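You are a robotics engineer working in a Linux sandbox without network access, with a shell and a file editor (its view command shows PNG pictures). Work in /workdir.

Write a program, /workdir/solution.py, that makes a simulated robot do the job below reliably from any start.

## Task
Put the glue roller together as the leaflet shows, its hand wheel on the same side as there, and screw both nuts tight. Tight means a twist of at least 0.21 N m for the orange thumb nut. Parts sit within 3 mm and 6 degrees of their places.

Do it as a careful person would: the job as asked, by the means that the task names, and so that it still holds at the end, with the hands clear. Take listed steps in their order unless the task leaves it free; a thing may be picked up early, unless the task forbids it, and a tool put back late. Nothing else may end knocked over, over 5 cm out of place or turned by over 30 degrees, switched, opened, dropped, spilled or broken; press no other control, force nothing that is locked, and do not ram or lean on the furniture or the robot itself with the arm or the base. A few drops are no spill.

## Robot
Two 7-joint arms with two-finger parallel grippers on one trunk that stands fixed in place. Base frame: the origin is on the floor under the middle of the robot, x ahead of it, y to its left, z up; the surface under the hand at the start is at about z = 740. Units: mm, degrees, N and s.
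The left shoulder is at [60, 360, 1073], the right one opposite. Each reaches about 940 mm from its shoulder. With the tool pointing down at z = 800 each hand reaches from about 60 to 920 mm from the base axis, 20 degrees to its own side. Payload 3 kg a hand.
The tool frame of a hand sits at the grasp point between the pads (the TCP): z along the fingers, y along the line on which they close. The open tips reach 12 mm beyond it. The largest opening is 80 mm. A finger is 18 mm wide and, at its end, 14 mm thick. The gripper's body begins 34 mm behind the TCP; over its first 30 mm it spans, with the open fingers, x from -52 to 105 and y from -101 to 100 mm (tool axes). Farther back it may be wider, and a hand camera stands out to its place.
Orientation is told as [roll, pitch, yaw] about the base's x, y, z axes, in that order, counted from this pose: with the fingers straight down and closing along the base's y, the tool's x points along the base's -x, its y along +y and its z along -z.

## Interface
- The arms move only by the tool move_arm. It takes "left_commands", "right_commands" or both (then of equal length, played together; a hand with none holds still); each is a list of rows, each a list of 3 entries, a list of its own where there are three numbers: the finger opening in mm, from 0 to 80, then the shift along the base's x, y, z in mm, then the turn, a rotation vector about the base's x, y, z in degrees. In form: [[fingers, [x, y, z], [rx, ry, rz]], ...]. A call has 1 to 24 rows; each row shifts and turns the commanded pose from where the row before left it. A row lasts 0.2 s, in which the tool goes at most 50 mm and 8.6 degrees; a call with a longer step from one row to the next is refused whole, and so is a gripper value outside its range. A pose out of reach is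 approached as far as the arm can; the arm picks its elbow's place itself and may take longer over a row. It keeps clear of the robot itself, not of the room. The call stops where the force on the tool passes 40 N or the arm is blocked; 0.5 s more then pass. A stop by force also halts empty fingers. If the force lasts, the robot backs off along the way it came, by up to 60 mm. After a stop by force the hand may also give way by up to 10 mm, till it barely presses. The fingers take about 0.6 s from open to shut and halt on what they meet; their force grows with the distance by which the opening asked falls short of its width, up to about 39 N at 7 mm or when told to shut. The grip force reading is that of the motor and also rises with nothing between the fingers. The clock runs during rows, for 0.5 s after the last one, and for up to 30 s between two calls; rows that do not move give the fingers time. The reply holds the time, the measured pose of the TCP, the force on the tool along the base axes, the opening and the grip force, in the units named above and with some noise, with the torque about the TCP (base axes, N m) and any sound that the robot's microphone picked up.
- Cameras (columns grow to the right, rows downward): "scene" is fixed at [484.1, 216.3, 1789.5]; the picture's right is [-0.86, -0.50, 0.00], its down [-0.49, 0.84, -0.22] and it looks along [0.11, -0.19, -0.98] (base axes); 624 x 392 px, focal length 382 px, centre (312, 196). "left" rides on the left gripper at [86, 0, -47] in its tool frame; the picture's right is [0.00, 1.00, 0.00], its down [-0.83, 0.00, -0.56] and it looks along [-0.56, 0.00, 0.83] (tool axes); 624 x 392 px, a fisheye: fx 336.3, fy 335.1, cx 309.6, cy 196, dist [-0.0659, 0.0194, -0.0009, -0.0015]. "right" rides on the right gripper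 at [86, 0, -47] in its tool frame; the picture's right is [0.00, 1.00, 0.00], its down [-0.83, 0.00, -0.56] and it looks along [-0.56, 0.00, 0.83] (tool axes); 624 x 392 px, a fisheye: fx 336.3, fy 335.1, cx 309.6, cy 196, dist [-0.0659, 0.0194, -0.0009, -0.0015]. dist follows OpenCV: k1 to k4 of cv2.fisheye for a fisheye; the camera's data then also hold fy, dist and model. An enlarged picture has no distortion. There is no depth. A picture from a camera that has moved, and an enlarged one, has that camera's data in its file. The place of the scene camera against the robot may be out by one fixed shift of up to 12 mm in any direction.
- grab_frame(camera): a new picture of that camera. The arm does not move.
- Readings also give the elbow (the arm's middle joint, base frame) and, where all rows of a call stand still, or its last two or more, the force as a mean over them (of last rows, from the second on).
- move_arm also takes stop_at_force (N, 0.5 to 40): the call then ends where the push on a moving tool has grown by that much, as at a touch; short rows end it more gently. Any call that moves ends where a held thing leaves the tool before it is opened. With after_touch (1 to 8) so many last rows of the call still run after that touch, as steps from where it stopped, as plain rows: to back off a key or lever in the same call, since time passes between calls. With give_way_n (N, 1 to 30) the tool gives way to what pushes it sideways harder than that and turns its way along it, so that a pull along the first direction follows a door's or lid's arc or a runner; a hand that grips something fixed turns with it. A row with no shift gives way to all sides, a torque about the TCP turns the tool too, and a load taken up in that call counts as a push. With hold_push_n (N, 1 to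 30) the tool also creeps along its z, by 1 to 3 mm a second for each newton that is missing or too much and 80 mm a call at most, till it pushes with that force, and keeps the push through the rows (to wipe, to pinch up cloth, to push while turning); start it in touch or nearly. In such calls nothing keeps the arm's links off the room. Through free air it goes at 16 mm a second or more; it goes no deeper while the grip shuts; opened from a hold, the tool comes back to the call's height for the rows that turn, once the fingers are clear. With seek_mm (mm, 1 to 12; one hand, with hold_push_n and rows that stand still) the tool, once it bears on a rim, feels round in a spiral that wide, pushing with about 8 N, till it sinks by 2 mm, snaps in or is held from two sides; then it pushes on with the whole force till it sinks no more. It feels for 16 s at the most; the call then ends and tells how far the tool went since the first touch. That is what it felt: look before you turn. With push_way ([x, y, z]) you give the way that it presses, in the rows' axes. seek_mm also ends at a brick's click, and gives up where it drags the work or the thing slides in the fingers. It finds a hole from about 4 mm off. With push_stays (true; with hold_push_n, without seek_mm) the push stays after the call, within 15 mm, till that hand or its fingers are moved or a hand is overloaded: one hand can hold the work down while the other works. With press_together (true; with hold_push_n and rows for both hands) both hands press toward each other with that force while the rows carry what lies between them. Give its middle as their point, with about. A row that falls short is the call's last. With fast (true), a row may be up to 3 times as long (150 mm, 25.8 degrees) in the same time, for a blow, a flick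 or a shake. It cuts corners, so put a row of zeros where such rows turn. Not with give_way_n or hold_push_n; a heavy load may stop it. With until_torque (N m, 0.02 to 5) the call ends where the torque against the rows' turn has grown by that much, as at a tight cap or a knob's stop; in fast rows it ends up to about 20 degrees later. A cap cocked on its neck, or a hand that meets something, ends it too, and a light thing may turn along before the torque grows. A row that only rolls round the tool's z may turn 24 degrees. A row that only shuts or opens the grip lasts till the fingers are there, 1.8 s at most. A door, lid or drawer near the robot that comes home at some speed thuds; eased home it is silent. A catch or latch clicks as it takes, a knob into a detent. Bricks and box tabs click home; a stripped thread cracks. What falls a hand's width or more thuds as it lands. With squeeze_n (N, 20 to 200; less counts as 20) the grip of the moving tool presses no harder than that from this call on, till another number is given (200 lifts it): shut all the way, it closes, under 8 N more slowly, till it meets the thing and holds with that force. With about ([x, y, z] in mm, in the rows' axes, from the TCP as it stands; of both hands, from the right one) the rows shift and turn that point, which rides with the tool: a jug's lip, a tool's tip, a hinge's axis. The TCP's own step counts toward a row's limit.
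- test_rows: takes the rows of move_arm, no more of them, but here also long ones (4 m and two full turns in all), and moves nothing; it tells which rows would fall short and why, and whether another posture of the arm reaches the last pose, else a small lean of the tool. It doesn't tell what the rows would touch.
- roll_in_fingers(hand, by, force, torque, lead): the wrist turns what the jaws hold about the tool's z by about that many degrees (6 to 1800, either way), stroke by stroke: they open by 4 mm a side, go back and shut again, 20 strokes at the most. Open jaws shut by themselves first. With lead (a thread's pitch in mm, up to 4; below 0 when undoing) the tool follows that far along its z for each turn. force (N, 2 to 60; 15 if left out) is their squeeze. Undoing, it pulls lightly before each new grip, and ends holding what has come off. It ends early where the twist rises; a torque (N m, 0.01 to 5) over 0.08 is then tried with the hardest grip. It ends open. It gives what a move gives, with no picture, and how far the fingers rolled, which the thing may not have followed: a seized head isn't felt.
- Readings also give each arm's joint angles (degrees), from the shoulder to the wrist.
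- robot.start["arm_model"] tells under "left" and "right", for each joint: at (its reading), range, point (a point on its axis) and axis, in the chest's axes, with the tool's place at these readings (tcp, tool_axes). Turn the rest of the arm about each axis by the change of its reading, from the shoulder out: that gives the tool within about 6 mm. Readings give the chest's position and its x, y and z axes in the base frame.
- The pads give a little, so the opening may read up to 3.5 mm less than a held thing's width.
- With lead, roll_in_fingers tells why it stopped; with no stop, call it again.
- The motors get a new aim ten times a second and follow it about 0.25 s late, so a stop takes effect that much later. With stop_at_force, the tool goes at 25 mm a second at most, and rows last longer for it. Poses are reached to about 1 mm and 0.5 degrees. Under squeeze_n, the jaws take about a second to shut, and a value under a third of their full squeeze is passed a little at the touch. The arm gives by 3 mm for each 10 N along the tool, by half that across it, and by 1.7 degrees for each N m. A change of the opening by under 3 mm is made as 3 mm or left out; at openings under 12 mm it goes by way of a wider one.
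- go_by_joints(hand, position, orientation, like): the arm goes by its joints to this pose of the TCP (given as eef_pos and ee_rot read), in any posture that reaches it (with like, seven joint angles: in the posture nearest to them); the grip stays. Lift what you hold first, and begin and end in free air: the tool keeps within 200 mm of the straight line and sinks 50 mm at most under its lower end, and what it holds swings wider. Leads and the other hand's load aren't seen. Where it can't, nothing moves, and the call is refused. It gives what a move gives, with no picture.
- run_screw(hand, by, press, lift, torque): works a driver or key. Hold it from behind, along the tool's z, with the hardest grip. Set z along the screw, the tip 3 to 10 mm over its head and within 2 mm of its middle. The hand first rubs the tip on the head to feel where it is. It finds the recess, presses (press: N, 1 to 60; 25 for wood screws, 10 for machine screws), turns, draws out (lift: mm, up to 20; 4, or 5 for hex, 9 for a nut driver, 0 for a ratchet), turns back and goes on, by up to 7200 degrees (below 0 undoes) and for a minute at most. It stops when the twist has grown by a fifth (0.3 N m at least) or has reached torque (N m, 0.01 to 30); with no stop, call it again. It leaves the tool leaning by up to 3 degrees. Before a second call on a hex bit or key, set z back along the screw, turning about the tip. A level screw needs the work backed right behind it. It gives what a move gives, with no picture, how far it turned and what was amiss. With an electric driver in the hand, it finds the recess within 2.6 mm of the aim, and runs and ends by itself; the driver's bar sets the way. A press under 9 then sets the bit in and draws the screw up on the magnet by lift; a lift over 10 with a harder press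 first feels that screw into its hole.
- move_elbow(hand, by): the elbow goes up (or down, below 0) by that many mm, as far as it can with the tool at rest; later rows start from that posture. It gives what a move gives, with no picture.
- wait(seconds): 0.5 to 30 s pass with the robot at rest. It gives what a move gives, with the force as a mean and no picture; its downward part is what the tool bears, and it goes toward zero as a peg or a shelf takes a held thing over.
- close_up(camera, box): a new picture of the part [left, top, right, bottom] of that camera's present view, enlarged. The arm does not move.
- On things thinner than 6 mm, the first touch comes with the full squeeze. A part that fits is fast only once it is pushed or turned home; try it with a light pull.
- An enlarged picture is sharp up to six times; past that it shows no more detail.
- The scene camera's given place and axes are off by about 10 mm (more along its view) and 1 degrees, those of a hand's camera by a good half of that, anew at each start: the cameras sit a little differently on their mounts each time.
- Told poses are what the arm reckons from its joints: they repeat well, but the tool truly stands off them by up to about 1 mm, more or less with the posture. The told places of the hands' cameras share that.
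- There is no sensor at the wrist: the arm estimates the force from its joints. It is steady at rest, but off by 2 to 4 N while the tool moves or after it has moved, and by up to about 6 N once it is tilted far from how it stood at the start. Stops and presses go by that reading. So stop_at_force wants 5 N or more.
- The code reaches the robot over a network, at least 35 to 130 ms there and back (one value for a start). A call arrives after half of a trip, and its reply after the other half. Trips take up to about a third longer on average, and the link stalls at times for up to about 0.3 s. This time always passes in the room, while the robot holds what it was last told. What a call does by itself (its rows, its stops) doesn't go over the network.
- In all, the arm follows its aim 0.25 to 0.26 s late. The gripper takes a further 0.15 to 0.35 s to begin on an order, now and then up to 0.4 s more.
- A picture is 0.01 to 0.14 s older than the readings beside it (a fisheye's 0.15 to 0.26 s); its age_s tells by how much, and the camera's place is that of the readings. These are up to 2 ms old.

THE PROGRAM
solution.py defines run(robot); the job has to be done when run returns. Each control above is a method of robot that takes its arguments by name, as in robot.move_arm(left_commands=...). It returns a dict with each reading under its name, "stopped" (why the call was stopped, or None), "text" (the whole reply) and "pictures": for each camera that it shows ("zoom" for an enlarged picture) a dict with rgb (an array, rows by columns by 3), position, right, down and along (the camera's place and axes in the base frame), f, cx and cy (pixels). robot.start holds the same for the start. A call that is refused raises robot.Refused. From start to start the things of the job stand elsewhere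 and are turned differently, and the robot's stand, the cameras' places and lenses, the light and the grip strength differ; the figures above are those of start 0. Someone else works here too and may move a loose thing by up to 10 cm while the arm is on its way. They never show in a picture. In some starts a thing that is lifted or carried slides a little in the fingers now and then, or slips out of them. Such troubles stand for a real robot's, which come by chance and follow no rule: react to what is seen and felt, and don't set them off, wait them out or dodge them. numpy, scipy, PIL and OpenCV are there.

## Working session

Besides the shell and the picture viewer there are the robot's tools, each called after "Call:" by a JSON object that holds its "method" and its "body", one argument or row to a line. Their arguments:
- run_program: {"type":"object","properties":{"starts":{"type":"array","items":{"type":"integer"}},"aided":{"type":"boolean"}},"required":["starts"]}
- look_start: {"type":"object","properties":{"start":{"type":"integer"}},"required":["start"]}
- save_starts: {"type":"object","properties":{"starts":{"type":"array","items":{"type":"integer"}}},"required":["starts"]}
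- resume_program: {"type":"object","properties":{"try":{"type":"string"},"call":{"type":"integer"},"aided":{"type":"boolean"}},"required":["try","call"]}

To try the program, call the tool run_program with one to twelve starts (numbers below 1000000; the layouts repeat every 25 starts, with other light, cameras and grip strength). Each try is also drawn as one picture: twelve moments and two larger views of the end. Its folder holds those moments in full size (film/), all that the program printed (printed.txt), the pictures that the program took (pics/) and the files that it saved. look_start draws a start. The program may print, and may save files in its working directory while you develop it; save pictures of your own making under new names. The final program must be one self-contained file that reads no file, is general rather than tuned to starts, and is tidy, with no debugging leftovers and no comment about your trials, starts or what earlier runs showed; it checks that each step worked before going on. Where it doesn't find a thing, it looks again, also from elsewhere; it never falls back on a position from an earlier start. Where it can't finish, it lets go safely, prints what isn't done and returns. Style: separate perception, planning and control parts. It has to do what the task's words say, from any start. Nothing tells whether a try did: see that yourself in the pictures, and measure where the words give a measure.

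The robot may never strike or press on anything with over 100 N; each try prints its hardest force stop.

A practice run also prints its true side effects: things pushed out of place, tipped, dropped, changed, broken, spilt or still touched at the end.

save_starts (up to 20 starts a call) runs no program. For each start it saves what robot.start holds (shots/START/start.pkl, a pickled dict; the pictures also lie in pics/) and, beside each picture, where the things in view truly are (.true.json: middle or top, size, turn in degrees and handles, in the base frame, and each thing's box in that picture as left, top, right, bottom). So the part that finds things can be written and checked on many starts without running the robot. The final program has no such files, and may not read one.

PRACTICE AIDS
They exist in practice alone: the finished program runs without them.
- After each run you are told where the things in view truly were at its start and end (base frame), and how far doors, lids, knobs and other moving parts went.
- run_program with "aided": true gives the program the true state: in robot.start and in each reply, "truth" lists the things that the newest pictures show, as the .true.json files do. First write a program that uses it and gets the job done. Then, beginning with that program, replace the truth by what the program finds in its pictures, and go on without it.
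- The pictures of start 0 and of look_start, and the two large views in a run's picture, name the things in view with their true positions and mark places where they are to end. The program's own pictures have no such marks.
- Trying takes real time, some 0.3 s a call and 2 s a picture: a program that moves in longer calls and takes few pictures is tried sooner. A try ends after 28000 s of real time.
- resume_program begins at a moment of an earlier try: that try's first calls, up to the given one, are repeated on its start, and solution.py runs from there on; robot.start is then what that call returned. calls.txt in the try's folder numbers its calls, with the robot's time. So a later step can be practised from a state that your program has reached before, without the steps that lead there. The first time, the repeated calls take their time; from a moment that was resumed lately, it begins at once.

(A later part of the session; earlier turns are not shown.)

```bash
cd /workdir; cmp solution.py tmp/clean_052.py && echo clean; cat src/32_grasps.py
```

```text
clean


# ======================================================================================
# Planning: a grasp that suits both the place where a part lies and the place where it goes
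# ======================================================================================
PAD = np.array([(x, 0, z) for x in np.arange(-8.5, 9) for z in np.arange(-4.5, FINGER_TIP)])
CAMERA_PLACE = np.array([86.0, 0.0, -47.0])
HOVER = 40.0
AMPLE_ROOM = 5.0
MOST_LEVERAGE = 185.0
NEAR_EDGE = 545.0
EASY_REACH, FULL_REACH = 750.0, 815.0


@dataclass(eq=False)
class Grasp:
    """The tool's pose in the part's frame, the part's width there, and a cost for how unsure the hold is."""
    tool: np.ndarray
    width: float
    cost: float = 0.0
    rough: bool = False

    def squared(self):
        """The same grasp with the pads flat on the part's faces, as they are once they press."""
        across, point = self.tool[:3, 1], self.tool[:3, 3]
        return Grasp(pose(point) @ align(across, np.round(across)) @ pose(-point) @ self.tool, self.width)


@dataclass(eq=False)
class Site:
    """The poses that a part has or may get, their costs, and what the hand has to allow for there."""
    poses: np.ndarray
    obstacles: Obstacles
    spares: tuple
    costs: np.ndarray = 0.0
    falls: tuple = (0.0,)
    most_lean: float = 65.0
    least_room: float = 1.2


@dataclass(eq=False)
class Stance:
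    """How the hand takes a part or lets it go: the part's resting pose, and the fingers' opening."""
    cost: float
    tool: np.ndarray
    rest: np.ndarray
    opening: float
    fall: float


@dataclass(eq=False)
class Transfer:
    cost: float
    arm: "Arm"
    grasp: Grasp
    take: Stance
    leave: Stance


@lru_cache(maxsize=None)
def grasps_of(kind, sliding=False):
    grasps = []
    for grip in kind.handles if sliding else kind.grips:
        flips = (1,) if any(apply(twin, grip.axis) @ grip.axis < -0.99 for twin in kind.twins) else (1, -1)
        boxes = np.array(grip.boxes, float)
        low, high = boxes[:, 0].min(0), boxes[:, 1].max(0)
        width = (high - low) @ grip.axis
        hand = hand_solids(width + 4, width + 4)
        for angle, offset, bite, flip in itertools.product(grip.angles, grip.offsets, grip.bites, flips):
            along, across = apply(turn(grip.axis, angle), -EX if grip.axis[2] else -EZ), flip * grip.axis
            through = (low + high) / 2 + offset * np.cross(grip.axis, along)
            slanted = np.abs(along) > 1e-6
            entry = ((np.where(along > 0, low, high) - through)[slanted] / along[slanted]).max()
            tool = pose(through + (entry + bite - FINGER_TIP) * along,
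                        np.array([np.cross(across, along), across, along]).T)
            pad = apply(tool, PAD)
            within = (pad[:, None] >= boxes[:, 0]) & (pad[:, None] <= boxes[:, 1]) | (grip.axis > 0)
            contact = pad[within.all(2).any(1)]
            cloud = apply(inverse(tool), kind.shape.solids.cloud)
            from_camera = np.linalg.norm(cloud - CAMERA_PLACE, axis=1).min()
            if len(contact) >= 30 and hand.clearance(cloud, 2) > 1 and (from_camera > 20 or kind.stands):
                lever = np.cross(contact.mean(0) - kind.balance * EX, EZ) @ grip.axis
                grasps.append(Grasp(tool, width, 150 / len(contact) + (kind.weight * lever / 60) ** 2
                                    + abs(offset) / 40 + (25 / from_camera) ** 2))
    return grasps


def rough_grasps(thing):
    """Grasps from any side, to which a small part turns itself: for fishing it out of a tight spot.
    They stop short of its middle only where it is as wide there."""
    cloud, grasps = apply(thing.pose, thing.solids.cloud) - thing.centre, []
    for yaw, lean, bite in itertools.product(range(0, 360, 10), range(-48, 49, 12), (6, 10, 15)):
        tool = turn(EZ, yaw) @ turn(EY, lean) @ DOWN
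        across, up = cloud @ tool[:3, 1], cloud[:, 2]
        tips, width = max(up.max() - bite, up.min() + 1.5) - apply(tool, PAD)[:, 2].min(), np.ptp(across)
        for short in (0, 8, 16, 24)[:1 + 3 * (abs(lean) > 20)]:
            tool[:3, 3] = (across.min() + width / 2) * tool[:3, 1] + tips * EZ - short * unit(tool[:3, 2] * (1, 1, 0))
            x, y, z = apply(inverse(tool), cloud).T
            pinched = y[(np.abs(x) < 8) & (z < FINGER_TIP - 3)]
            if width < FULL_OPENING - 7 and (not short or len(pinched) and np.ptp(pinched) > width - 2):
                grasps.append(Grasp(inverse(thing.pose) @ pose(thing.centre) @ tool, width,
                                    width / 8 + 15 / bite + short / 6, True))
    return grasps


def makeshift_grasps(thing):
    """For a roller, the handles that are near enough to its balance to lift it by; else rough grasps."""
    kind = thing.kind
    if not kind.rolls:
        return rough_grasps(thing)
    return [grasp for grasp in grasps_of(kind, sliding=True)
            if kind.weight * abs(grasp.tool[0, 3] - kind.balance) < MOST_LEVERAGE]


def wary_of(tried, kind, grasps):
    """The grasps, made dearer the more of the tried ones came from the same side."""
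    tools = np.array(kind.twins) @ np.reshape([grasp.tool for grasp in tried], (-1, 1, 4, 4))

    def repeats(grasp):
        along, across = (tools[..., :3, axis] @ grasp.tool[:3, axis] for axis in (2, 1))
        return ((along > 0.97) & (np.abs(across) > 0.97)).any(1).sum()

    return [replace(grasp, cost=grasp.cost + repeats(grasp) ** 2) for grasp in grasps]


def backed_off(tool, by):
    """The pose that far back, on the steepest line that runs along the pads."""
    across = tool[:3, 1]
    return pose(by * unit(EZ - across[2] * across)) @ tool


def rough_costs(arm, site, grasps):
    """For each grasp and each of a site's poses: what the arm's posture and the hand's lean cost."""
    tools = site.poses[None] @ np.array([grasp.tool for grasp in grasps])[:, None]
    leans = np.degrees(np.arccos(np.clip(-tools[..., 2, 2], -1, 1)))
    costs, able = np.full(leans.shape, np.inf), leans < site.most_lean
    heights = tools[able][:, 2] @ np.insert(hand_solids(0, 0).corners, 3, 1, axis=1).T
    able[able] = heights.min(1, initial=np.inf) > TABLE_TOP
    costs[able] = arm.kinematics.postures(tools[able]).cost + (leans[able] / 30) ** 2
    return costs + site.costs


def best_stance(arm, site, grasp, rough, bound=np.inf):
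    """The cheapest way, under the bound, for the hand to come to or leave a site with this grasp."""
    def hand(spare):
        return hand_solids(round(grasp.width), round(min(grasp.width + spare, FULL_OPENING)))

    extras = sorted((fall / 12 + 8 / spare, fall, spare) for fall in site.falls for spare in site.spares)
    best = None
    for k in np.argsort(rough)[:14]:
        lowest_tool = site.poses[k] @ grasp.tool
        if rough[k] + extras[0][0] >= bound or site.obstacles.room(
                hand(min(site.spares)), shift(z=max(site.falls)) @ lowest_tool, 2) < site.least_room:
            continue
        for extra, fall, spare in extras:
            if rough[k] + extra < bound:
                tool, bodies = shift(z=fall) @ lowest_tool, [(hand(spare), np.eye(4))]
                way = [tool, backed_off(tool, 12), backed_off(tool, HOVER), raised(backed_off(tool, HOVER), bodies)]
                room = site.obstacles.way_room(arm.kinematics, way, bodies, AMPLE_ROOM)
                cost = rough[k] + extra + 4 / room - 4 / AMPLE_ROOM if room >= site.least_room else np.inf
                if cost < bound:
                    best, bound = Stance(cost, tool, site.poses[k], min(grasp.width + spare, FULL_OPENING), fall), cost
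    return best


def plan_leaving(arm, grasp, target):
    """How to leave a part that is held already; it seldom sits quite as planned, so the limits are wider."""
    site = replace(target, least_room=0.4, most_lean=1.15 * target.most_lean)
    return best_stance(arm, site, grasp, rough_costs(arm, site, [grasp])[0])


def plan_transfer(arms, grasps, source, target):
    """The best arm and grasp to take a part from one site to another, or None."""
    options = []
    for arm, first in itertools.product(arms, range(0, len(grasps), 100)):
        batch = grasps[first:first + 100]
        here, there = rough_costs(arm, source, batch), rough_costs(arm, target, batch)
        options += [(grasp.cost + a.min() + b.min(), arm, grasp, a, b) for grasp, a, b in zip(batch, here, there)]
    best, bound = None, np.inf
    for floor, arm, grasp, here, there in sorted(options, key=lambda option: option[0]):
        if floor + 1 >= bound:
            break
        take = best_stance(arm, source, grasp, here, bound - grasp.cost - there.min())
        leave = take and best_stance(arm, target, grasp, there, bound - grasp.cost - take.cost)
        if leave:
            best = Transfer(grasp.cost + take.cost + leave.cost, arm, grasp, take, leave)
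            bound = 0.95 * best.cost
    return best


def plan_stroke(arm, obstacles):
    """Poses for a clockwise turn of the hand, in small steps, that passes through its present pose."""
    for back in (50, 75, 25, 100, 0):
        stroke = [arm.aim @ turn(EZ, angle - back) for angle in range(0, 105, 5)]
        if obstacles.way_room(arm.kinematics, stroke[::2], [(hand_solids(28, 44), np.eye(4))], 2) > 0:
            return stroke
    return None


def lying_site(thing, others):
    return Site(thing.pose @ np.array(thing.kind.twins), Obstacles(others), (18, 12, 7))


def seat_site(step, frame, others):
    return Site(frame.pose @ step.seat @ np.array(step.kind.twins), Obstacles(others), (10, 6),
                falls=tuple(np.unique(np.linspace(0, step.fall, 7))), most_lean=4.0 if step.kind is NUT else 50.0)


class Relief:
    """The table from above: how high things stand on it."""
    CELL, LOW, HIGH = 2.0, np.array([400.0, -700.0]), np.array([1200.0, 700.0])

    def __init__(self, things):
        self.heights = np.zeros(((self.HIGH - self.LOW) / self.CELL).astype(int), np.float32)
        bodies = [apply(thing.pose, body) for thing in things for body in thing.solids.bodies]
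        for body in sorted(bodies, key=lambda body: body[:, 2].max()):
            outline = cv2.convexHull(np.stack(self.cells(body)[::-1], -1))
            cv2.fillConvexPoly(self.heights, outline, float(body[:, 2].max() - TABLE_TOP))
        self.heights[:int((NEAR_EDGE - self.LOW[0]) / self.CELL)] = -1

    def keep_between(self, things):
        """Trust the table's top only between these things, which stand on it."""
        corners = np.vstack([apply(thing.pose, thing.solids.corners) for thing in things])
        between = cv2.fillConvexPoly(np.zeros(self.heights.shape, np.uint8),
                                     cv2.convexHull(np.stack(self.cells(corners)[::-1], -1)), 1)
        self.heights[between == 0] = -1

    def cells(self, points):
        index = np.clip(np.round((points[..., :2] - self.LOW) / self.CELL), 0, np.array(self.heights.shape) - 1)
        return tuple(np.moveaxis(index.astype(np.int32), -1, 0))

    def margins(self, free):
        """For each cell, the distance to the nearest one that is not free."""
        return self.CELL * cv2.distanceTransform(free.astype(np.uint8), cv2.DIST_L2, 5)


def free_spots(radius, others, shoulders):
    """A few level places with room for that radius, within reach of those shoulders, and the cost of each."""
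    relief = Relief(others)
    relief.keep_between([other for other in others if other.kind.stands])
    spots = np.array([(*spot, TABLE_TOP) for spot in grid((NEAR_EDGE, -500), (860, 500), 12)])
    cells, costs = relief.cells(spots), np.full(len(spots), np.inf)
    for level in (0, BOARD_THICKNESS):
        spare = relief.margins(np.abs(relief.heights - level) < 0.5)[cells] - 0.8 * radius
        spots[spare > 0, 2], costs[spare > 0] = TABLE_TOP + level, 8 / spare[spare > 0]
    for height, wanted in ((12, 45), (60, 110)):
        costs += 3 * np.maximum(1 - (relief.margins(relief.heights < height)[cells] - radius) / wanted, 0)
    for shoulder in shoulders:
        costs += np.maximum(np.linalg.norm(spots[:, :2] - shoulder[:2], axis=1) - 720, 0) / 12
    chosen = []
    for k in np.argsort(costs)[:np.isfinite(costs).sum()]:
        if len(chosen) < 6 and all(np.linalg.norm(spots[k] - spots[other]) > 55 for other in chosen):
            chosen.append(k)
    return [(spots[k], costs[k]) for k in chosen]


def ways_to_rest(kind):
    """Groups of turns, best first: upright, tipped so that the part rights itself, on a side, or nearly so."""
    def tipped(place, share):
        size = np.ptp(apply(place, kind.shape.solids.corners), axis=0)
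        tips = share * np.degrees(np.arctan2(size[:2], size[2]))
        return [turn(axis, side * tip) @ place for axis, tip in zip((EY, EX), tips) for side in (-1, 1)]

    level = np.eye(4)
    if kind.rolls:
        return [[level]]
    sides = [align(up, EZ) for up in (EX, -EX, EY, -EY) if np.abs(up) @ kind.shape.solids.high < 31]
    return [[level], tipped(level, 0.45), tipped(level, 0.8), sides,
            [place for side in sides for place in tipped(side, 0.5)]]


def resting_sites(kind, groups, others, shoulders, falls=(0.0, 3.0)):
    """For each group of turns, the free places where a part may be put down like that."""
    shape, obstacles = kind.shape, Obstacles(others)
    spots = free_spots(min(shape.radius, 62), others, shoulders)
    for turns in groups:
        poses, costs = [], []
        for (spot, cost), tilt, yaw in itertools.product(spots, turns, range(0, 360, 30)):
            place = turn(EZ, yaw) @ pose(rotation=tilt[:3, :3]) @ pose(-shape.centre)
            place = pose(spot - EZ * apply(place, shape.solids.corners)[:, 2].min()) @ place
            if not kind.rolls or obstacles.room(shape.solids, shift(z=8) @ place, 8) > 7:
                poses.append(place)
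                costs.append(cost)
        if poses:
            yield Site(np.array(poses), obstacles, (10, 6), np.array(costs), falls)


def plan_restaging(arms, thing, others, seat, tried):
    """A transfer that turns a part toward upright, else one that brings it to a freer place; and its site.
    If the nearer arm hardly reaches the part's seat, that place is one from which the other can take over."""
    kind, source = thing.kind, lying_site(thing, others)
    shoulders = [nearest(arms, thing.centre).kinematics.shoulder]
    if np.linalg.norm(seat[:2, 3] - shoulders[0][:2]) > FULL_REACH - 25:
        shoulders.append(nearest(arms, seat[:3, 3]).kinematics.shoulder)
    options = [(grasps_of(kind), ways_to_rest(kind) + [[thing.pose]]), (makeshift_grasps(thing), [[thing.pose]])]
    for grasps, groups in options:
        for site in resting_sites(kind, groups, others, shoulders):
            if transfer := plan_transfer(arms, wary_of(tried, kind, grasps), source, site):
                return transfer, site
    return None


def ways_into_the_open(arm, thing, site):
    """Level moves that take a part to where it can be lifted, away from tall things or nearer to the arm,
    best first. A roller may graze something on the way, as it swings aside."""
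    obstacles, relief = site.obstacles, Relief(site.obstacles.things)
    margins = relief.margins((relief.heights >= 0) & (relief.heights < 12))
    grasps = sorted(grasps_of(thing.kind), key=lambda grasp: grasp.cost)[:40]

    def merit(move):
        spot, there = thing.centre + move, replace(site, poses=pose(move) @ site.poses, least_room=2.0)
        liftable = any(best_stance(arm, there, *option) for option in zip(grasps, rough_costs(arm, there, grasps)))
        return (100 * liftable + min(margins[relief.cells(spot)], 80)
                - max(np.linalg.norm((spot - arm.kinematics.shoulder)[:2]) - EASY_REACH, 0))

    def rooms(move):
        return np.array([some.room(thing.solids, pose(move + 3 * EZ) @ thing.pose, 2)
                         for some in (obstacles, obstacles.firm)])

    least, present, moves = rooms(np.zeros(3)) - (5 if thing.kind.rolls else 1), merit(np.zeros(3)), []
    for x, y in circle((0, 0), 1, 24):
        line = np.outer((6, 12, 20, 30, 40, 50, 60, 70, 80), (x, y, 0))
        moves += itertools.takewhile(lambda move: all(rooms(move) > least), line)
    merits = np.array([merit(move) for move in moves])
    return [moves[k] for k in np.argsort(-merits) if merits[k] > present + 5]


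def holds_for_towing(arms, thing, site, tried):
    """Arms, grasps and stances for taking a roller by some piece of it that is free, best first."""
    grasps = wary_of(tried, thing.kind, grasps_of(thing.kind, sliding=True))
    holds = [(arm, grasp, best_stance(arm, site, grasp, rough))
             for arm in arms for grasp, rough in zip(grasps, rough_costs(arm, site, grasps))]
    return sorted((hold for hold in holds if hold[2]), key=lambda hold: hold[1].cost + hold[2].cost)


def holds_for_raking(arms, thing, site):
    """Arms and stances, with no grasp, in which the shut fingers press on a part's top."""
    top, bodies = apply(thing.pose, thing.solids.corners)[:, 2].max(), [(hand_solids(0, 0), np.eye(4))]
    for lean, yaw, arm in itertools.product((0, -15, 15, -26, 26, -36, 36, -52, 52), range(0, 360, 15), arms):
        tool = (shift(*thing.centre[:2], top - 2) @ turn(EZ, yaw) @ turn(EY, lean) @ DOWN
                @ shift(9 * np.sign(lean), 0, -FINGER_TIP))
        if site.obstacles.way_room(arm.kinematics, [tool, shift(z=17) @ tool, raised(tool, bodies)], bodies, 3) > 2:
            yield arm, None, Stance(0.0, tool, thing.pose, 0.0, 0.0)


def plan_sliding(arms, thing, others, tried):
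    """For a part that can't be lifted where it lies: an arm, its grasp and stance, and a move that draws it out."""
    site = lying_site(thing, others)
    holds = holds_for_towing(arms, thing, site, tried) if thing.kind.rolls else holds_for_raking(arms, thing, site)
    moves = ways_into_the_open(nearest(arms, thing.centre), thing, site)
    for move, (arm, grasp, stance) in itertools.product(moves[:60], itertools.islice(holds, 25)):
        bodies = [(hand_solids(round(stance.opening), round(stance.opening)), np.eye(4))]
        way = [pose(share * move) @ stance.tool for share in (0.25, 0.5, 0.75, 1)]
        way += [backed_off(way[-1], HOVER), raised(backed_off(way[-1], HOVER), bodies)]
        if site.obstacles.way_room(arm.kinematics, way, bodies, 3) > site.least_room:
            return arm, grasp, stance, move
    return None


def refuges(arm, others):
    """Sites for getting rid of a held part, best first; a roller goes back to where it lay."""
    kind, shoulders = arm.load.kind, [arm.kinematics.shoulder]
    origin = [Site(arm.origin @ np.array(kind.twins), Obstacles(others), (10, 6), falls=(0.0, 3.0))]
    yield from origin * kind.rolls
    yield from resting_sites(kind, ways_to_rest(kind), others, shoulders)
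    yield from origin
    yield from resting_sites(kind, [[DOWN @ inverse(arm.grasp.tool)]], others, shoulders, (0.0, 4.0, 8.0, 16.0))
```

View /workdir/runs/054_start709/film.png

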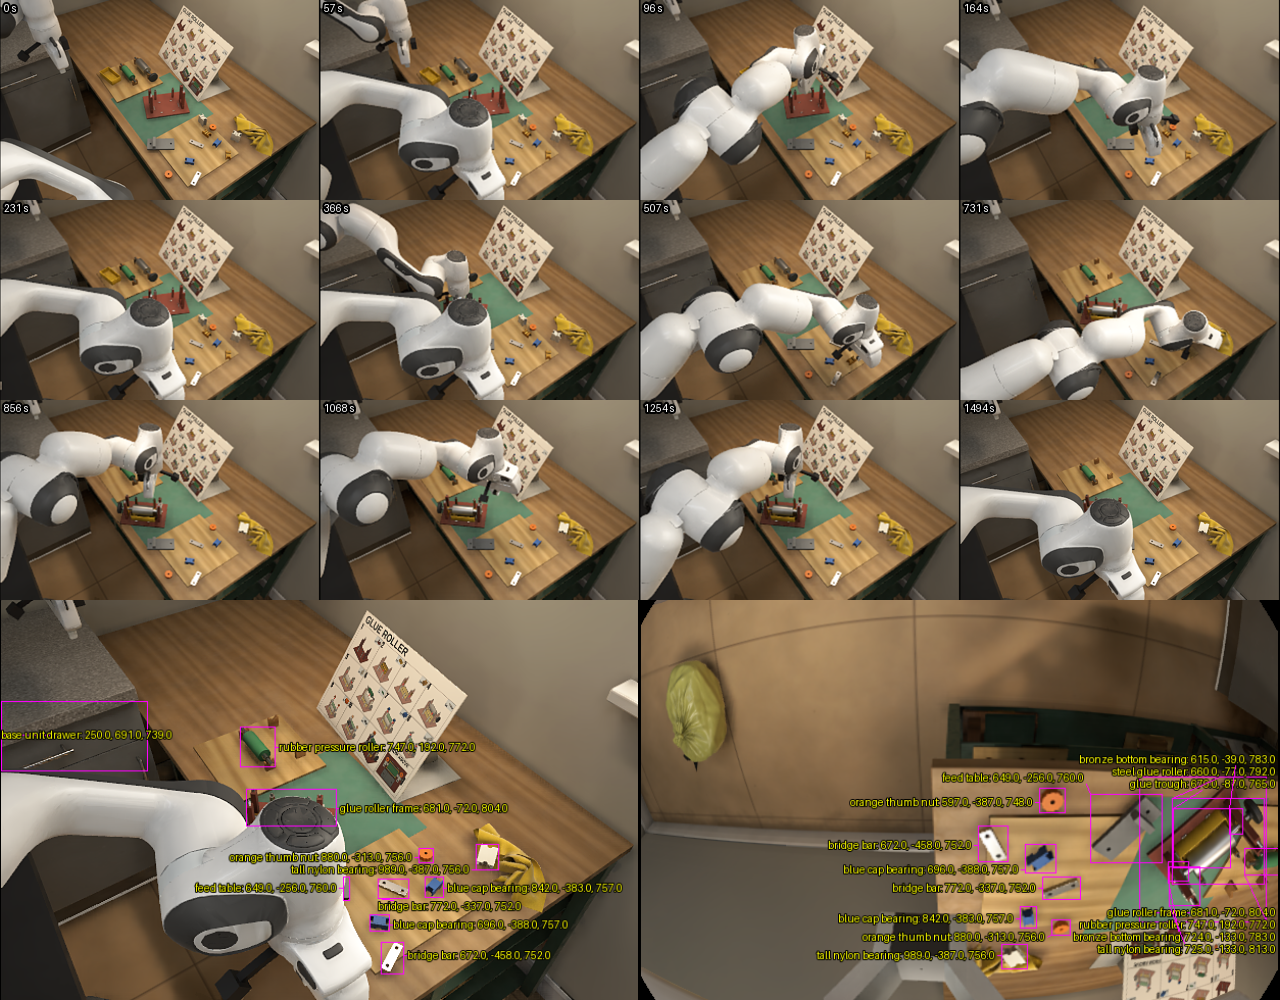

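```bash
cd /workdir && cat dev.py; cat res.py; cat ex_job.py; cat quick.py; cat src/30_planning.py
```

```text
import pickle,time,sys,glob,json
from lib import *
from sheet import sheet
np.set_printoptions(precision=2,suppress=True,linewidth=170)
def rpy(T): return Rotation.from_matrix(T[:3,:3]).as_euler('xyz',degrees=True)
def show(T): return f'{T[:3,3]} {rpy(T)}'
def draw(pic,items,z=1,flip=True):
    im=cv2.resize(pic.rgb[:,:,::-1],None,fx=z,fy=z,interpolation=cv2.INTER_CUBIC)
    cols=[(255,255,0),(255,0,255),(0,255,0),(0,0,255)]
    for j,(kind,T) in enumerate(items):
        s=kind.shape;idx=s.facing(apply(inverse(T),pic.eye));P=apply(T,s.points[idx])
        for u in pic.project(P[pic.shows(P)]):cv2.circle(im,tuple(int(a) for a in ((u+.5)*z-.5)*16),12,cols[j%4],-1,cv2.LINE_AA,4)
    return np.ascontiguousarray(im[::-1,::-1]) if flip else im
KINDS={k.name:k for k in (FRAME,LEAFLET,BEARING_BOARD,ROLLER_BOARD,*PARTS)}
class Run:
    def __init__(s,name):
        s.dir=(glob.glob(f'/workdir/runs/{name}') or sorted(glob.glob(f'/workdir/runs/{name}*')))[-1] if not str(name).startswith('/') else name
        s.log=pickle.load(open(s.dir+'/log.pkl','rb'));s.files=sorted(glob.glob(s.dir+'/pics/*_zoom.png'),key=lambda f:int(f.split('/')[-1].split('_')[0]))
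        s.files=s.files[len(s.files)-len(s.log['pictures']):];s.start=int(s.dir.split('start')[-1].split('_')[0]);s.events=s.log['events']
    def pic(s,n,final=False):
        m=s.log['pictures'][n];cam=Camera.__new__(Camera);cam.correction,cam.certainty,cam.mount=s.log['cameras'][m['side']] if final else (m['correction'],m['certainty'],m['mount'])
        cam.cast=m.get('cast',np.zeros(2));T=m['told'];shot=dict(rgb=cv2.imread(s.files[n])[:,:,::-1].copy(),f=m['focal'],cx=m['middle'][0],cy=m['middle'][1],position=T[:3,3],right=T[:3,0],down=T[:3,1],along=T[:3,2])
        p=Picture(shot,cam,hand_solids(round(m['gap']),round(m['gap'])));p.number=n;return p
    def things(s): return [Thing(KINDS[n],T,STEPS[k] if k is not None else None) for n,T,k in s.log['things']]
    def sheet(s,numbers,out='tmp/a.png',cols=4,scale=.7,marks=True):
        ims=[];labels=[]
        for n in numbers:
            ev=[e for e in s.events if n in e['pictures'] and 'kind' in e] if marks else []
            best={}
            for e in ev:
                if e['kind'] not in best or len(e['pictures'])<=2:best[e['kind']]=e
            ims.append(draw(s.pic(n),[(KINDS[e['kind']],e['pose']) for e in best.values()]));labels.append(f'{n} '+' '.join(f"{e['kind'][:6]} {e['score']:.2f}" for e in best.values()))
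        sheet(ims,out,cols,scale,labels)
"""res.py RUN STATE files...: build with that state embedded. STATE 'end:CALL[:k]' takes the last dump, with step k done"""
import sys,pickle,base64,glob,subprocess
d=(glob.glob(f'/workdir/runs/{sys.argv[1]}') or sorted(glob.glob(f'/workdir/runs/{sys.argv[1]}*')))[-1];log=pickle.load(open(d+'/log.pkl','rb'))
if sys.argv[2].startswith('end'):
    from lib import *
    a=sys.argv[2].split(':');s=list(log['states'].values())[-1];s['call']=int(a[1]);T=s['things']=list(log['things'])
    for v in s['arms'].values(): v['aim']=None
    for k in map(int,a[2:]):
        seat=[t[1] for t in T if t[0]=='frame'][0]@STEPS[k].seat
        i=min((i for i,t in enumerate(T) if t[0]==STEPS[k].kind.name),key=lambda i:difference(T[i][1],seat)[0]);T[i]=(T[i][0],seat,k)
else: s=log['states'][sys.argv[2]]
open('/workdir/tmp/blob.py','w').write(f'_BLOB = {base64.b64encode(pickle.dumps(s))!r}\n')
subprocess.run(['python3','build.py','hooks.py','tmp/blob.py']+sys.argv[3:]);print(d,'call',s['call'])
def run(robot):
    job = Job(_Spy(robot)); bench = job.bench
    try:
        if '_BLOB' in globals(): _restore(bench, _BLOB)
        else: job.persist(bench.survey, 3)
        _state(bench, 'surveyed')
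        if not any(t.step for t in bench.things): job.persist(job.bring_frame_near, 8)
        _state(bench, 'dragged')
        for k, step in enumerate(STEPS):
            if not any(t.step is step for t in bench.things):
                job.persist(partial(job.advance, step), 16 if '_BLOB' not in globals() else 8)
                _state(bench, f'step{k}')
            job.steps_left.remove(step)
    except Exception:
        _tb.print_exc(file=_sys.stdout, limit=-3)
    try: job.withdraw()
    except Exception: _tb.print_exc(file=_sys.stdout, limit=-3)
    _dump(bench)
    _say('left', len(job.steps_left))
def _quick(self, arm, thing, step):
    for _ in range(3):
        arm.screw(by=450, lead=THREAD_PITCH, torque=SNUG); arm.load = None
        if self.centre_on_nut(arm, thing, step) < 5.9: break
    self.let_go(arm, arm.opening)
Handler.screw_down = _quick


# ======================================================================================
# Planning: reach, free room, routes and viewpoints
# ======================================================================================
DOWN = turn(EY, 180)
CEILING = TABLE_TOP + 155
TRAVEL_ROOM = 12.0


@dataclass(eq=False)
class Postures:
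    """For each tool pose: its cost (inf if out of reach), the wrist's turn, and balls round the forearm."""
    cost: np.ndarray
    twist: np.ndarray
    bearing: np.ndarray
    balls: np.ndarray


class Kinematics:
    """An arm with its elbow up, measured from the robot's model of it."""

    def __init__(self, model, chest):
        points, axes = apply(chest, model["point"]), np.array(model["axis"]) @ chest[:3, :3].T
        tool = chest @ pose(model["tcp"], np.array(model["tool_axes"]).T)
        self.shoulder, elbow, wrist = points[0], points[3], points[4]
        self.upper, self.fore = np.linalg.norm(elbow - self.shoulder), np.linalg.norm(wrist - elbow)
        self.droop = np.arccos(abs(unit(wrist - elbow) @ axes[4]))
        x, y, z = -apply(inverse(tool), wrist)
        self.back, self.aside = z, np.hypot(x, y)
        turns = np.sign(axes[6] @ tool[:3, 2]) * (np.array(model["range"][6]) - model["at"][6])
        self.mid_twist, self.free_twist = turns.mean() - np.degrees(np.arctan2(y, x)), np.ptp(turns) / 2 - 14

    def postures(self, tools):
        tools = np.asarray(tools)
        along = tools[..., :3, 2]
        hub = tools[..., :3, 3] - self.back * along
        forearm = unit(unit(hub - self.shoulder) - 0.6 * EZ)
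        for _ in range(6):
            outward = unit(forearm - (forearm * along).sum(-1, keepdims=True) * along)
            line = hub - self.aside * outward - self.shoulder
            length = np.linalg.norm(line, axis=-1, keepdims=True)
            inner = (self.fore ** 2 + length ** 2 - self.upper ** 2) / (2 * self.fore * length)
            slope = np.arcsin(line[..., 2:] / length) - np.arccos(np.clip(inner, -1, 1)) - self.droop
            forearm = unit(line * (1, 1, 0)) * np.cos(slope) + EZ * np.sin(slope)
        sideways = np.cross(along, outward)
        twist = np.degrees(np.arctan2((tools[..., :3, 0] * sideways).sum(-1), (tools[..., :3, 0] * outward).sum(-1)))
        twist = wrap(twist - self.mid_twist)
        stretch = length[..., 0] / (self.upper + self.fore)
        bend = np.degrees(np.arccos(np.clip((forearm * along).sum(-1), -1, 1)))
        forward = (outward * line).sum(-1) > 0
        cost = (np.maximum(stretch - 0.94, 0) / 0.04) ** 2 + (np.maximum(35 - bend, 0) / 15) ** 2 + (
            np.maximum(np.abs(twist) - self.free_twist + 25, 0) / 25) ** 2
        able = (stretch < 0.99) & (stretch > 0.33) & (bend > 14) & forward & (np.abs(twist) < self.free_twist)
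        wrist = self.shoulder + line
        balls = [wrist - back * forearm + side * sideways for back in (0, 90, 180) for side in (-75, 0, 75)]
        return Postures(np.where(able, cost, np.inf), twist + self.mid_twist,
                        np.degrees(np.arctan2(line[..., 1], line[..., 0])), np.stack(balls, -2))

    def split(self, tools):
        """Each pose's lean from the vertical, as a rotation vector, and its turn as the wrist is wound."""
        tools, postures = np.asarray(tools), self.postures(tools)
        axes = np.cross(-EZ, tools[:, :3, 2])
        leans = unit(axes) * np.arctan2(np.linalg.norm(axes, axis=1), -tools[:, 2, 2])[:, None]
        across = Rotation.from_rotvec(-leans).apply(tools[:, :3, 0])
        wound = postures.bearing - postures.twist
        return np.degrees(leans), wound + wrap(np.degrees(np.arctan2(across[:, 1], across[:, 0])) - wound) - 180

    def sweep(self, start, goal):
        """Poses on the straight way, turning the way round that the wrist's range allows."""
        leans, spins = self.split([start, goal])
        count = int(max(np.linalg.norm(goal[:3, 3] - start[:3, 3]) / 25,
                        np.hypot(spins[1] - spins[0], np.linalg.norm(leans[1] - leans[0])) / 7.5)) + 1
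        shares = np.arange(1, count + 1) / count
        return [pose(start[:3, 3] + share * (goal[:3, 3] - start[:3, 3]))
                @ turn(leans[0] + share * (leans[1] - leans[0]))
                @ turn(EZ, spins[0] + share * (spins[1] - spins[0])) @ DOWN for share in shares]


class Obstacles:
    """The table and some of the things on it."""
    BALL_RADIUS = 58.0

    def __init__(self, things):
        self.things = list(things)
        self.clouds = [apply(thing.pose, thing.solids.cloud) for thing in self.things]
        self.boxes = np.array([(cloud.min(0), cloud.max(0)) for cloud in self.clouds]).reshape(-1, 2, 3)

    def _near(self, points, enough):
        gaps = np.maximum(self.boxes[:, 0] - points.max(0), points.min(0) - self.boxes[:, 1]).max(1)
        return [(self.things[k], self.clouds[k]) for k in np.flatnonzero(gaps < enough + 5)]

    def room(self, solids, place, enough):
        """Free distance round these solids, counted up to `enough`."""
        points, back = apply(place, solids.cloud), inverse(place)
        least = min(enough, points[:, 2].min() - TABLE_TOP)
        for thing, cloud in self._near(points, enough):
            reach = least + thing.kind.berth
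            if least > -3:
                least = min(solids.clearance(apply(back, cloud), reach),
                            thing.solids.clearance(apply(inverse(thing.pose), points), reach)) - thing.kind.berth
        return least

    @cached_property
    def firm(self):
        """Only the things whose places are known exactly."""
        return Obstacles(thing for thing in self.things if not thing.kind.berth)

    def admit(self, kind, place):
        """Whether a thing could be at that pose without being sunk into something."""
        return self.firm.room(kind.shape.solids, place, 1) > -3 and self.room(kind.shape.solids, place, 1) > -7

    def bear(self, kind, place):
        """Whether a thing at that pose would rest on something."""
        return self.admit(kind, place) and self.firm.room(kind.shape.solids, place, 5) < 3

    def rested(self, kind, place):
        """A fitted pose put right: level if it nearly is, and just touching what it lies on."""
        axis = np.abs(place[2, :3]).argmax()
        up = place[:3, axis] * np.sign(place[2, axis])
        if angle_between(up, EZ) < 2.5 and not kind.rolls:
            centre = apply(place, kind.shape.centre)
            place = pose(centre) @ align(up, EZ) @ pose(-centre) @ place
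        gap = self.firm.room(kind.shape.solids, place, 5)
        return shift(z=-np.clip(gap, -2, 2) * (gap < 3)) @ place

    def way_room(self, kinematics, tools, bodies, enough):
        """Least room along these tool poses for the bodies (solids, pose in the tool); -inf if out of reach."""
        postures = kinematics.postures(tools)
        if not np.isfinite(postures.cost).all() or np.abs(np.diff(postures.twist)).max(initial=0) > 60:
            return -np.inf
        balls, reach = postures.balls.reshape(-1, 3), enough + self.BALL_RADIUS
        least = min([reach, balls[:, 2].min() - TABLE_TOP - BOARD_THICKNESS] + [
            thing.solids.clearance(apply(inverse(thing.pose), balls), reach)
            for thing, _ in self._near(balls, reach)]) - self.BALL_RADIUS
        for tool, (solids, place) in itertools.product(tools, bodies):
            if least > 0:
                least = self.room(solids, tool @ place, least)
        return least

    def hide(self, points, eye):
        """Which of the points some thing hides from the eye."""
        hidden = np.zeros(len(points), bool)
        for thing, _ in self._near(np.vstack([points, eye]), 0):
            back = inverse(thing.pose)
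            hidden |= thing.solids.hides(apply(back, points), apply(back, eye))
        return hidden


def nearest(arms, point):
    return min(arms, key=lambda arm: np.linalg.norm(point[:2] - arm.kinematics.shoulder[:2]))


def lowest(tool, bodies):
    return min(apply(tool @ place, solids.corners)[:, 2].min() for solids, place in bodies)


def raised(tool, bodies):
    """The pose straight above this one from which the bodies pass over everything but the leaflet."""
    return shift(z=max(0.0, CEILING - lowest(tool, bodies))) @ tool


def plan_route(arm, obstacles, goal):
    """Poses that lead up, across and to the place above the goal from which the tool sinks to it."""
    bodies, kinematics = arm.bodies(), arm.kinematics
    first, last = raised(arm.aim, bodies), raised(goal, bodies)
    rooms = [obstacles.way_room(kinematics, [end], bodies, TRAVEL_ROOM) - 1 for end in (first, last)]
    wanted = max(2, min([TRAVEL_ROOM, *filter(np.isfinite, rooms)]))

    def drawn_back(tool, by, levelled):
        place = tool[:3, 3] + by * unit((kinematics.shoulder - tool[:3, 3]) * (1, 1, 0)) + by / 4 * EZ
        return pose(place, (align(tool[:3, 2], -EZ) @ tool if levelled else tool)[:3, :3])

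    for detour in itertools.product((0, 40, 90, 160, 240), (False, True)):
        corners = [first, *(drawn_back(end, *detour) for end in (first, last) if any(detour)), last]
        way = [raised(tool, bodies) for a, b in zip(corners, corners[1:]) for tool in kinematics.sweep(a, b)]
        # The arm may start a little beyond the limits that plans keep to.
        within = np.isfinite(kinematics.postures(way[:5]).cost).argmax()
        if obstacles.way_room(kinematics, way[within:], bodies, TRAVEL_ROOM) >= wanted:
            return [first] + way
    return None


def in_sight(arm, tool, point, radius, obstacles):
    """Whether the hand's camera, with the tool at this pose, sees round the point."""
    view = tool @ arm.camera.mount @ arm.camera.correction
    points = point + radius * np.array([(0, 0, 0), EX, -EX, EY, -EY])
    pixels = arm.camera.pixels(apply(inverse(view), points))
    back = inverse(tool)
    eye = apply(back, view[:3, 3])
    local = apply(back, points)
    return bool(((pixels > 8) & (pixels < PICTURE_SIZE - 8)).all()
                and not arm.hand.hides(local, eye + HOUSING * unit(local[0] - eye)).any()
                and not obstacles.hide(points, view[:3, 3]).any())


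def hidden_share(thing, obstacles, eye):
    shape = thing.kind.shape
    index = shape.outline(apply(inverse(thing.pose), eye) - shape.centre)
    return obstacles.hide(apply(thing.pose, shape.points[index]), eye).mean()


def sameness(point, earlier, eye):
    """How much a look at the point from this eye would repeat the earlier ones."""
    return sum(np.exp(-(angle_between(point - eye, point - other) / 35) ** 2) for other in earlier)


def plan_view(arm, obstacles, blockers, point, radius, distance, drawback):
    """A pose from which the camera sees the point; drawback tells what speaks against a place of the eye."""
    mount = arm.camera.mount @ arm.camera.correction
    outward = unit((point - arm.kinematics.shoulder) * (1, 1, 0))
    tools, costs = [], []
    for lean, yaw, aim in itertools.product((0, 14, 28, -14), range(0, 360, 20), (4, 16)):
        tool = turn(np.cross(outward, EZ), lean) @ turn(EZ, yaw) @ DOWN
        sight = (tool @ mount @ turn(EX, aim))[:3, 2]
        cost = 6 * drawback(point - distance * sight) + ((angle_between(sight, -EZ) - 30) / 16) ** 2 + abs(lean) / 40
        for stretch in (1.0, 1.25):
            tools.append(pose(point - stretch * distance * sight - (tool @ mount)[:3, 3]) @ tool)
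            costs.append(cost + 3 * (stretch - 1))
    tools = np.array(tools)
    spins = arm.kinematics.split(np.concatenate([tools, arm.aim[None]]))[1]
    costs = (np.array(costs) + arm.kinematics.postures(tools).cost + np.abs(spins[:-1] - spins[-1]) / 250
             + np.linalg.norm(tools[:, :3, 3] - arm.aim[:3, 3], axis=1) / 500)
    for k in np.argsort(costs)[:np.isfinite(costs).sum()]:
        tool = tools[k]
        if (lowest(tool, arm.bodies()) > CEILING - 1 and in_sight(arm, tool, point, radius, blockers)
                and obstacles.way_room(arm.kinematics, [tool], arm.bodies(), 25) >= 20
                and plan_route(arm, obstacles, tool)):
            return tool
    return None
```

```bash
cd /workdir && cat src/50_survey.py
```

```text
# ======================================================================================
# The bench: what is known to be where, and the looks that keep that true
# ======================================================================================
WORK_AREA = np.array([(490.0, -570.0), (990.0, 570.0)])
PARTS = [step.kind for step in STEPS]
BOARDS = (ROLLER_BOARD, BEARING_BOARD)
MOST_ODDNESS = 2.0


def oddness(patch, kind):
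    """How unlike that kind of part a patch is: 0 at best, inf for the wrong colour. Glare may leave
    only a sliver of orange, so its size tells less."""
    sides = np.sort(kind.shape.solids.high - kind.shape.solids.low)
    usual = sides[1] * sides[2] * (0.6 if kind.rolls else 0.9)
    if patch.colour == kind.colour or {patch.colour, kind.colour} == {"gold", "orange"}:
        weight = 0.55 if patch.colour == "orange" else 1.0
        return weight * abs(np.log(patch.area / usual)) + (patch.colour != kind.colour)
    return np.inf


class Bench:
    def __init__(self, robot):
        self.arms = [Arm(robot, "left"), Arm(robot, "right")]
        self.things = []
        self.overviews = []
        self.survey_eyes = {}
        self.last_seen = {}

    def all_of(self, *kinds):
        return [thing for thing in self.things if thing.kind in kinds]

    @property
    def frame(self):
        return self.all_of(FRAME)[0]

    def others(self, *left_out):
        held = [arm.load for arm in self.arms]
        return [thing for thing in self.things if thing not in left_out and thing not in held]

    def nearest_arm(self, point):
        return nearest(self.arms, point)

    def missing(self):
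        return [kind for kind in dict.fromkeys(PARTS) if len(self.all_of(kind)) < PARTS.count(kind)]

    def forget(self, thing):
        """Take a part's place as unknown, so that it will be looked for."""
        if thing in self.things and not thing.step:
            self.things.remove(thing)
            self.last_seen[thing.kind] = thing.centre

    def parts_for(self, step):
        """The part that is at a step's seat, or else the loose ones of its kind."""
        if step.kind in self.missing():
            self.seek(step)
        things = self.all_of(step.kind)
        things = [thing for thing in things if thing.step is step] or [thing for thing in things if not thing.step]
        if not things:
            raise Hopeless(f"the {step.kind.name} is nowhere to be seen")
        return things

    def seek(self, step):
        """Look for a missing part: at its seat if it got that far, round its last place, then all over."""
        kind, seat, areas = step.kind, self.frame.pose @ step.seat, [WORK_AREA] * 4
        if kind in self.last_seen:
            spot = np.clip(self.last_seen[kind][:2], WORK_AREA[0] + 80, WORK_AREA[1] - 80)
            areas = [(spot - 135, spot + 135)] * 2 + areas
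            if np.linalg.norm(spot - apply(seat, kind.shape.centre)[:2]) < 25:
                thing = Thing(kind, seat)
                if self.inspect(self.nearest_arm(spot), thing, step) > FAIR_SCORE:
                    self.things.append(thing)
        for area in areas:
            if kind in self.missing():
                self.identify([patch for arm in sorted(self.arms, key=self.is_parked)
                               for patch in self.patches_in(self.look_over(arm, *area))])

    def set_frame(self, place):
        move = on_table(place) @ inverse(self.frame.pose)
        for thing in self.things:
            if thing.step or thing.kind is FRAME:
                thing.pose = move @ thing.pose

    @staticmethod
    def rest_pose(arm):
        x, y, _ = arm.kinematics.shoulder
        return shift(x + 390, y + 160 * np.sign(y), TABLE_TOP + 310) @ DOWN

    def is_parked(self, arm):
        return difference(arm.aim, self.rest_pose(arm))[0] < 20

    def park(self, arm):
        """Take a hand out of the way; if no route is found, straight up and from there by the joints."""
        rest = self.rest_pose(arm)
        if self.is_parked(arm):
            return
        if plan_route(arm, Obstacles(self.others()), rest):
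            self._travel(arm, rest)
        elif not arm.follow([shift(z=max(rest[2, 3] - arm.aim[2, 3], 0)) @ arm.aim], 25):
            raise Setback(f"the {arm.side} hand could not rise")
        if arm.wound_up or not self.is_parked(arm):
            arm.unwind_to(rest)

    def travel(self, arm, goal):
        """Bring the tool to the goal, with the other arm out of the way."""
        for other in self.arms:
            if other is not arm:
                self.park(other)
        self._travel(arm, goal)

    def _travel(self, arm, goal):
        arm.aim = arm.tool
        way = plan_route(arm, Obstacles(self.others()), goal)
        if way is None:
            raise Setback("no free way leads there")
        arrived = arm.follow(way, 35.0)
        failure = arm.stopped or "out of reach"
        arm.raise_elbow()
        if not arrived:
            raise Setback(f"the {arm.side} arm was stopped on its way: {failure}")
        if difference(arm.aim, goal)[0] > 0.5 and not arm.feel_to(goal):
            raise Setback(f"the {arm.side} hand met something on its way down")

    def go_and_see(self, arm, point, radius, distance, drawback, blockers=()):
        """Go where the camera sees round the point; False if there is no such place."""
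        obstacles = Obstacles(self.others())
        tool = plan_view(arm, obstacles, Obstacles(blockers), point, 0.5 * radius, distance, drawback)
        if tool is None:
            tool = plan_view(arm, obstacles, Obstacles([]), point, 0.2 * radius, distance, drawback)
        if tool is not None:
            self.travel(arm, tool)
        return tool is not None

    def first_look(self, *kinds):
        """Find the leaflet or the frame, with the hand higher than anything on the table."""
        found = {}
        for (ahead, aside), arm in itertools.product(((560, 70), (500, 200), (620, 0)), self.arms):
            side = np.sign(arm.kinematics.shoulder[1])
            self.travel(arm, shift(ahead, side * aside, TABLE_TOP + 320) @ turn(EZ, -side * aside / 8)
                        @ turn(EY, -20) @ DOWN)
            picture = arm.photograph(np.array([830, 0, TABLE_TOP + 20]), 290)
            reds = sorted(colour_patches(picture, ["red"], height=TABLE_TOP + 30), key=lambda patch: -patch.area)
            places = {FRAME: [seed for red in reds[:2] for seed in grid(red.centre[:2] - 72, red.centre[:2] + 72, 48)],
                      LEAFLET: grid((800, -300), (1150, 300), 36)}
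            for kind in kinds:
                if places[kind] and kind not in found:
                    match = search(kind, places[kind], [picture], 24, blockers=[Thing(*item) for item in found.items()])
                    if match.score > GOOD_SCORE and match.seen > 0.3:
                        found[kind] = on_table(match.pose)
                        self.overviews = [picture] if kind is LEAFLET else self.overviews
            if len(found) == len(kinds):
                return found
        raise Setback(f"the {' or the '.join(kind.name for kind in kinds)} is not to be seen")

    def measure_frame(self, arm, count):
        """Look at the frame from several sides, which also tells how the camera sits on the hand."""
        pictures, sightings, blockers = [], [], self.others(self.frame)
        views = itertools.cycle([((0, -18, 50), 135, 320), ((-45, 0, 85), 90, 175), ((45, 0, 85), 90, 175)])
        for spot, radius, distance in itertools.islice(views, count):
            point = apply(self.frame.pose, spot)
            eyes = [picture.eye for picture in pictures]
            if self.go_and_see(arm, point, 0.7 * radius, distance, partial(sameness, point, eyes)):
                picture = arm.photograph(point, radius)
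                match = search(FRAME, [self.frame.centre], [picture], 18, blockers=blockers)
                if match.score > GOOD_SCORE and same_pose(FRAME, match.pose, self.frame.pose, 45, 15):
                    pictures.append(picture)
                    sightings.append(match.pose)
        match = calibrate(pictures, sightings, blockers) if len(pictures) > 1 else None
        if match is None or match.score <= GOOD_SCORE:
            raise Setback("the frame is not where it was")
        self.set_frame(match.pose)
        if not arm.camera.cast.any():
            arm.camera.cast = colour_cast(pictures, self.frame, blockers)

    def check_frame(self):
        """Make sure of the frame's place, and find it anew if it has been moved."""
        try:
            self.measure_frame(self.nearest_arm(self.frame.centre), 3)
        except Setback:
            self.set_frame(self.first_look(FRAME)[FRAME])
            self.measure_frame(self.nearest_arm(self.frame.centre), 3)

    def see_frame(self, picture, blockers=()):
        """The frame's pose as this picture shows it or, if too little of it shows, as last seen."""
        frame = self.frame
        match = best_fit(FRAME, [frame.pose], [picture], ON_TABLE, self.others(frame) + list(blockers), (1, 4))
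        unmoved = same_pose(FRAME, match.pose, frame.pose, 2, 1)
        if match.seen > 0.1 and match.score > (POOR_SCORE if unmoved else GOOD_SCORE):
            self.set_frame(match.pose)
            return match.pose
        if match.seen > 0.3:
            raise Setback("the frame is not where it was")
        return frame.pose

    def inspect(self, arm, thing, step):
        """Look for a part at its seat or on the way in, from a second side unless it plainly sits there.
        Note where it is, and give the score of the fit."""
        kind, others, pictures = thing.kind, self.others(thing), []

        def drawback(eye):
            eyes = [picture.eye for picture in pictures]
            return hidden_share(thing, Obstacles(others), eye) + sameness(thing.centre, eyes, eye)

        while not thing.step and len(pictures) < 2:
            if not self.go_and_see(arm, thing.centre, 0, 230, drawback):
                raise Setback(f"the {kind.name} can't be looked at")
            pictures.append(arm.photograph(thing.centre, kind.shape.radius + 45))
            seat = self.see_frame(pictures[-1]) @ step.seat
            match = fit_at_seat(step, seat, pictures, others)
            if match.score > GOOD_SCORE:
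                thing.pose = slid_over(kind, match.pose, seat, pictures[0].eye) if len(pictures) == 1 else match.pose
                if sits_at(kind, thing.pose, seat):
                    thing.step, thing.pose = step, thing.pose if kind is NUT else self.frame.pose @ step.seat
        return match.score

    def photograph_patch(self, arm, patch, waiting, count, distance, earlier=()):
        """Get that many pictures of a patch, and on the way of the waiting ones that show well."""
        tall = self.all_of(FRAME, LEAFLET) if patch.colour else []
        while len(patch.pictures) < count:
            eyes = list(earlier) + [picture.eye for picture in patch.pictures]
            drawback = partial(sameness, patch.centre, eyes)
            if not self.go_and_see(arm, patch.centre, patch.radius, distance, drawback, tall):
                return
            eye = (arm.tool @ arm.camera.mount)[:3, 3]
            for other in [patch] + waiting:
                sight = eye - other.centre
                if other is patch or (
                        len(other.pictures) < count and np.linalg.norm(sight) < 1.35 * distance
                        and angle_between(sight, EZ) < 52
                        and all(angle_between(sight, picture.eye - other.centre) > 28 for picture in other.pictures)
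                        and in_sight(arm, arm.tool, other.centre, 0.7 * other.radius, Obstacles(tall))):
                    other.pictures.append(arm.photograph(other.centre, other.radius))

    def look_over(self, arm, low, high):
        """Photograph this arm's share of a rectangle of the table, tile by tile, from a new side each time."""
        tiles = [Patch(None, np.r_[middle, TABLE_TOP + 10], 0, 165) for middle in grid(low, high, 270)
                 if self.nearest_arm(middle) is arm]
        for k, tile in enumerate(tiles):
            eyes = self.survey_eyes.setdefault(tuple(np.round(tile.centre / 100)), [])
            self.photograph_patch(arm, tile, [] if eyes else tiles[k + 1:], 1, 320, eyes)
            eyes += [picture.eye for picture in tile.pictures]
        return [tile for tile in tiles if tile.pictures]

    def find_furniture(self, arm, pictures):
        leaflet = self.all_of(LEAFLET)[0]
        self.overviews += pictures
        match = search(LEAFLET, [leaflet.centre], self.overviews, 24, blockers=self.others(leaflet))
        if match.score > GOOD_SCORE:
            leaflet.pose = on_table(match.pose)
        if all(self.nearest_arm(board.centre) is not arm for board in self.all_of(*BOARDS)):
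            seeds = [seed for seed in grid(WORK_AREA[0] + 90, WORK_AREA[1] - 90, 60) if self.nearest_arm(seed) is arm]
            matches = {kind: search(kind, seeds, pictures, 30) for kind in BOARDS if not self.all_of(kind)}
            kind = max(matches, key=lambda kind: matches[kind].evidence, default=None)
            if kind and matches[kind].score > 0.35:
                self.things.append(Thing(kind, on_table(matches[kind].pose)))

    def patches_in(self, tiles):
        colours = sorted({kind.colour for kind in PARTS})
        return [patch for tile in tiles for patch in colour_patches(tile.pictures[0], colours, self.others())
                if np.abs(patch.centre - tile.centre).max() < tile.radius
                and (patch.centre[:2] > WORK_AREA[0]).all() and (patch.centre[:2] < WORK_AREA[1]).all()]

    def explained(self, patch):
        return any(thing.solids.distance(apply(inverse(thing.pose), patch.centre[None]))[0] < 10
                   or np.linalg.norm(thing.centre - patch.centre) < 18
                   for thing in self.all_of(*PARTS) if thing in self.others())

    def survey(self):
        self.things = [Thing(*item) for item in self.first_look(FRAME, LEAFLET).items()]
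        for again in (False, True):
            patches = []
            for arm in self.arms if self.missing() else ():
                if not again:
                    self.measure_frame(arm, 6)
                if tiles := self.look_over(arm, *WORK_AREA):
                    self.find_furniture(arm, [tile.pictures[0] for tile in tiles])
                    patches += self.patches_in(tiles)
            self.identify(patches)
        return True

    def identify(self, found):
        """Find out which missing parts the patches are, the likeliest ones first."""
        patches = []
        for patch in sorted(found, key=lambda patch: -patch.area):
            if not any(other.colour == patch.colour and np.linalg.norm(other.centre - patch.centre) < 20
                       for other in patches):
                patch.radius = 1.15 * patch.radius + 30
                patches.append(patch)

        def least_oddness(patch):
            return min([oddness(patch, kind) for kind in self.missing()], default=np.inf)

        doubtful = []
        for limit, arm in itertools.product((0.7, MOST_ODDNESS), sorted(self.arms, key=self.is_parked)):
            while mine := sorted([patch for patch in patches if least_oddness(patch) < limit
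                                  and self.nearest_arm(patch.centre) is arm and not self.explained(patch)],
                                 key=lambda patch: (-len(patch.pictures), least_oddness(patch))):
                patches.remove(mine[0])
                self.photograph_patch(arm, mine[0], mine[1:], 2, 290)
                doubtful += self.recognise(arm, mine[0])
                mine[0].pictures.clear()
        for _, thing in sorted(doubtful, key=lambda guess: -guess[0]):
            if thing.kind in self.missing() and Obstacles(self.others()).admit(thing.kind, thing.pose):
                self.things.append(thing)

    def recognise(self, arm, patch):
        """Note the missing part that a patch turns out to be. If that is in doubt even after a second look,
        give the guesses with their merits instead."""
        kinds = [kind for kind in self.missing() if oddness(patch, kind) < MOST_ODDNESS]
        obstacles, guesses = Obstacles(self.others()), []
        for second_look in (False, True):
            if len(patch.pictures) < 2:
                break
            matches = {kind: search(kind, [patch.centre], patch.pictures, 56 if kind.rolls else 24,
                                    (0, 7, 14) if kind.rolls else (0, BOARD_THICKNESS), self.others(),
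                                    partial(obstacles.bear, kind))
                       for kind in kinds}
            kinds = sorted((kind for kind in kinds if matches[kind].score > 0.35 and matches[kind].tint > 0.15),
                           key=lambda kind: -matches[kind].score)
            for kind in kinds:
                match = matches[kind]
                merit = match.score - 0.16 * (not obstacles.bear(kind, match.pose))
                thing = Thing(kind, obstacles.rested(kind, match.pose))
                if match.seen > 0.6 and merit > SURE_SCORE:
                    self.things.append(thing)
                    return []
                if match.seen > 0.3 and merit > FAIR_SCORE:
                    guesses.append((merit, thing))
            if not kinds or second_look:
                break
            eyes = [picture.eye for picture in patch.pictures]
            centre = apply(matches[kinds[0]].pose, kinds[0].shape.centre)
            patch = Patch(patch.colour, centre, patch.area, kinds[0].shape.radius + 25)
            self.photograph_patch(arm, patch, [], 2, 250, eyes)
        return guesses
```

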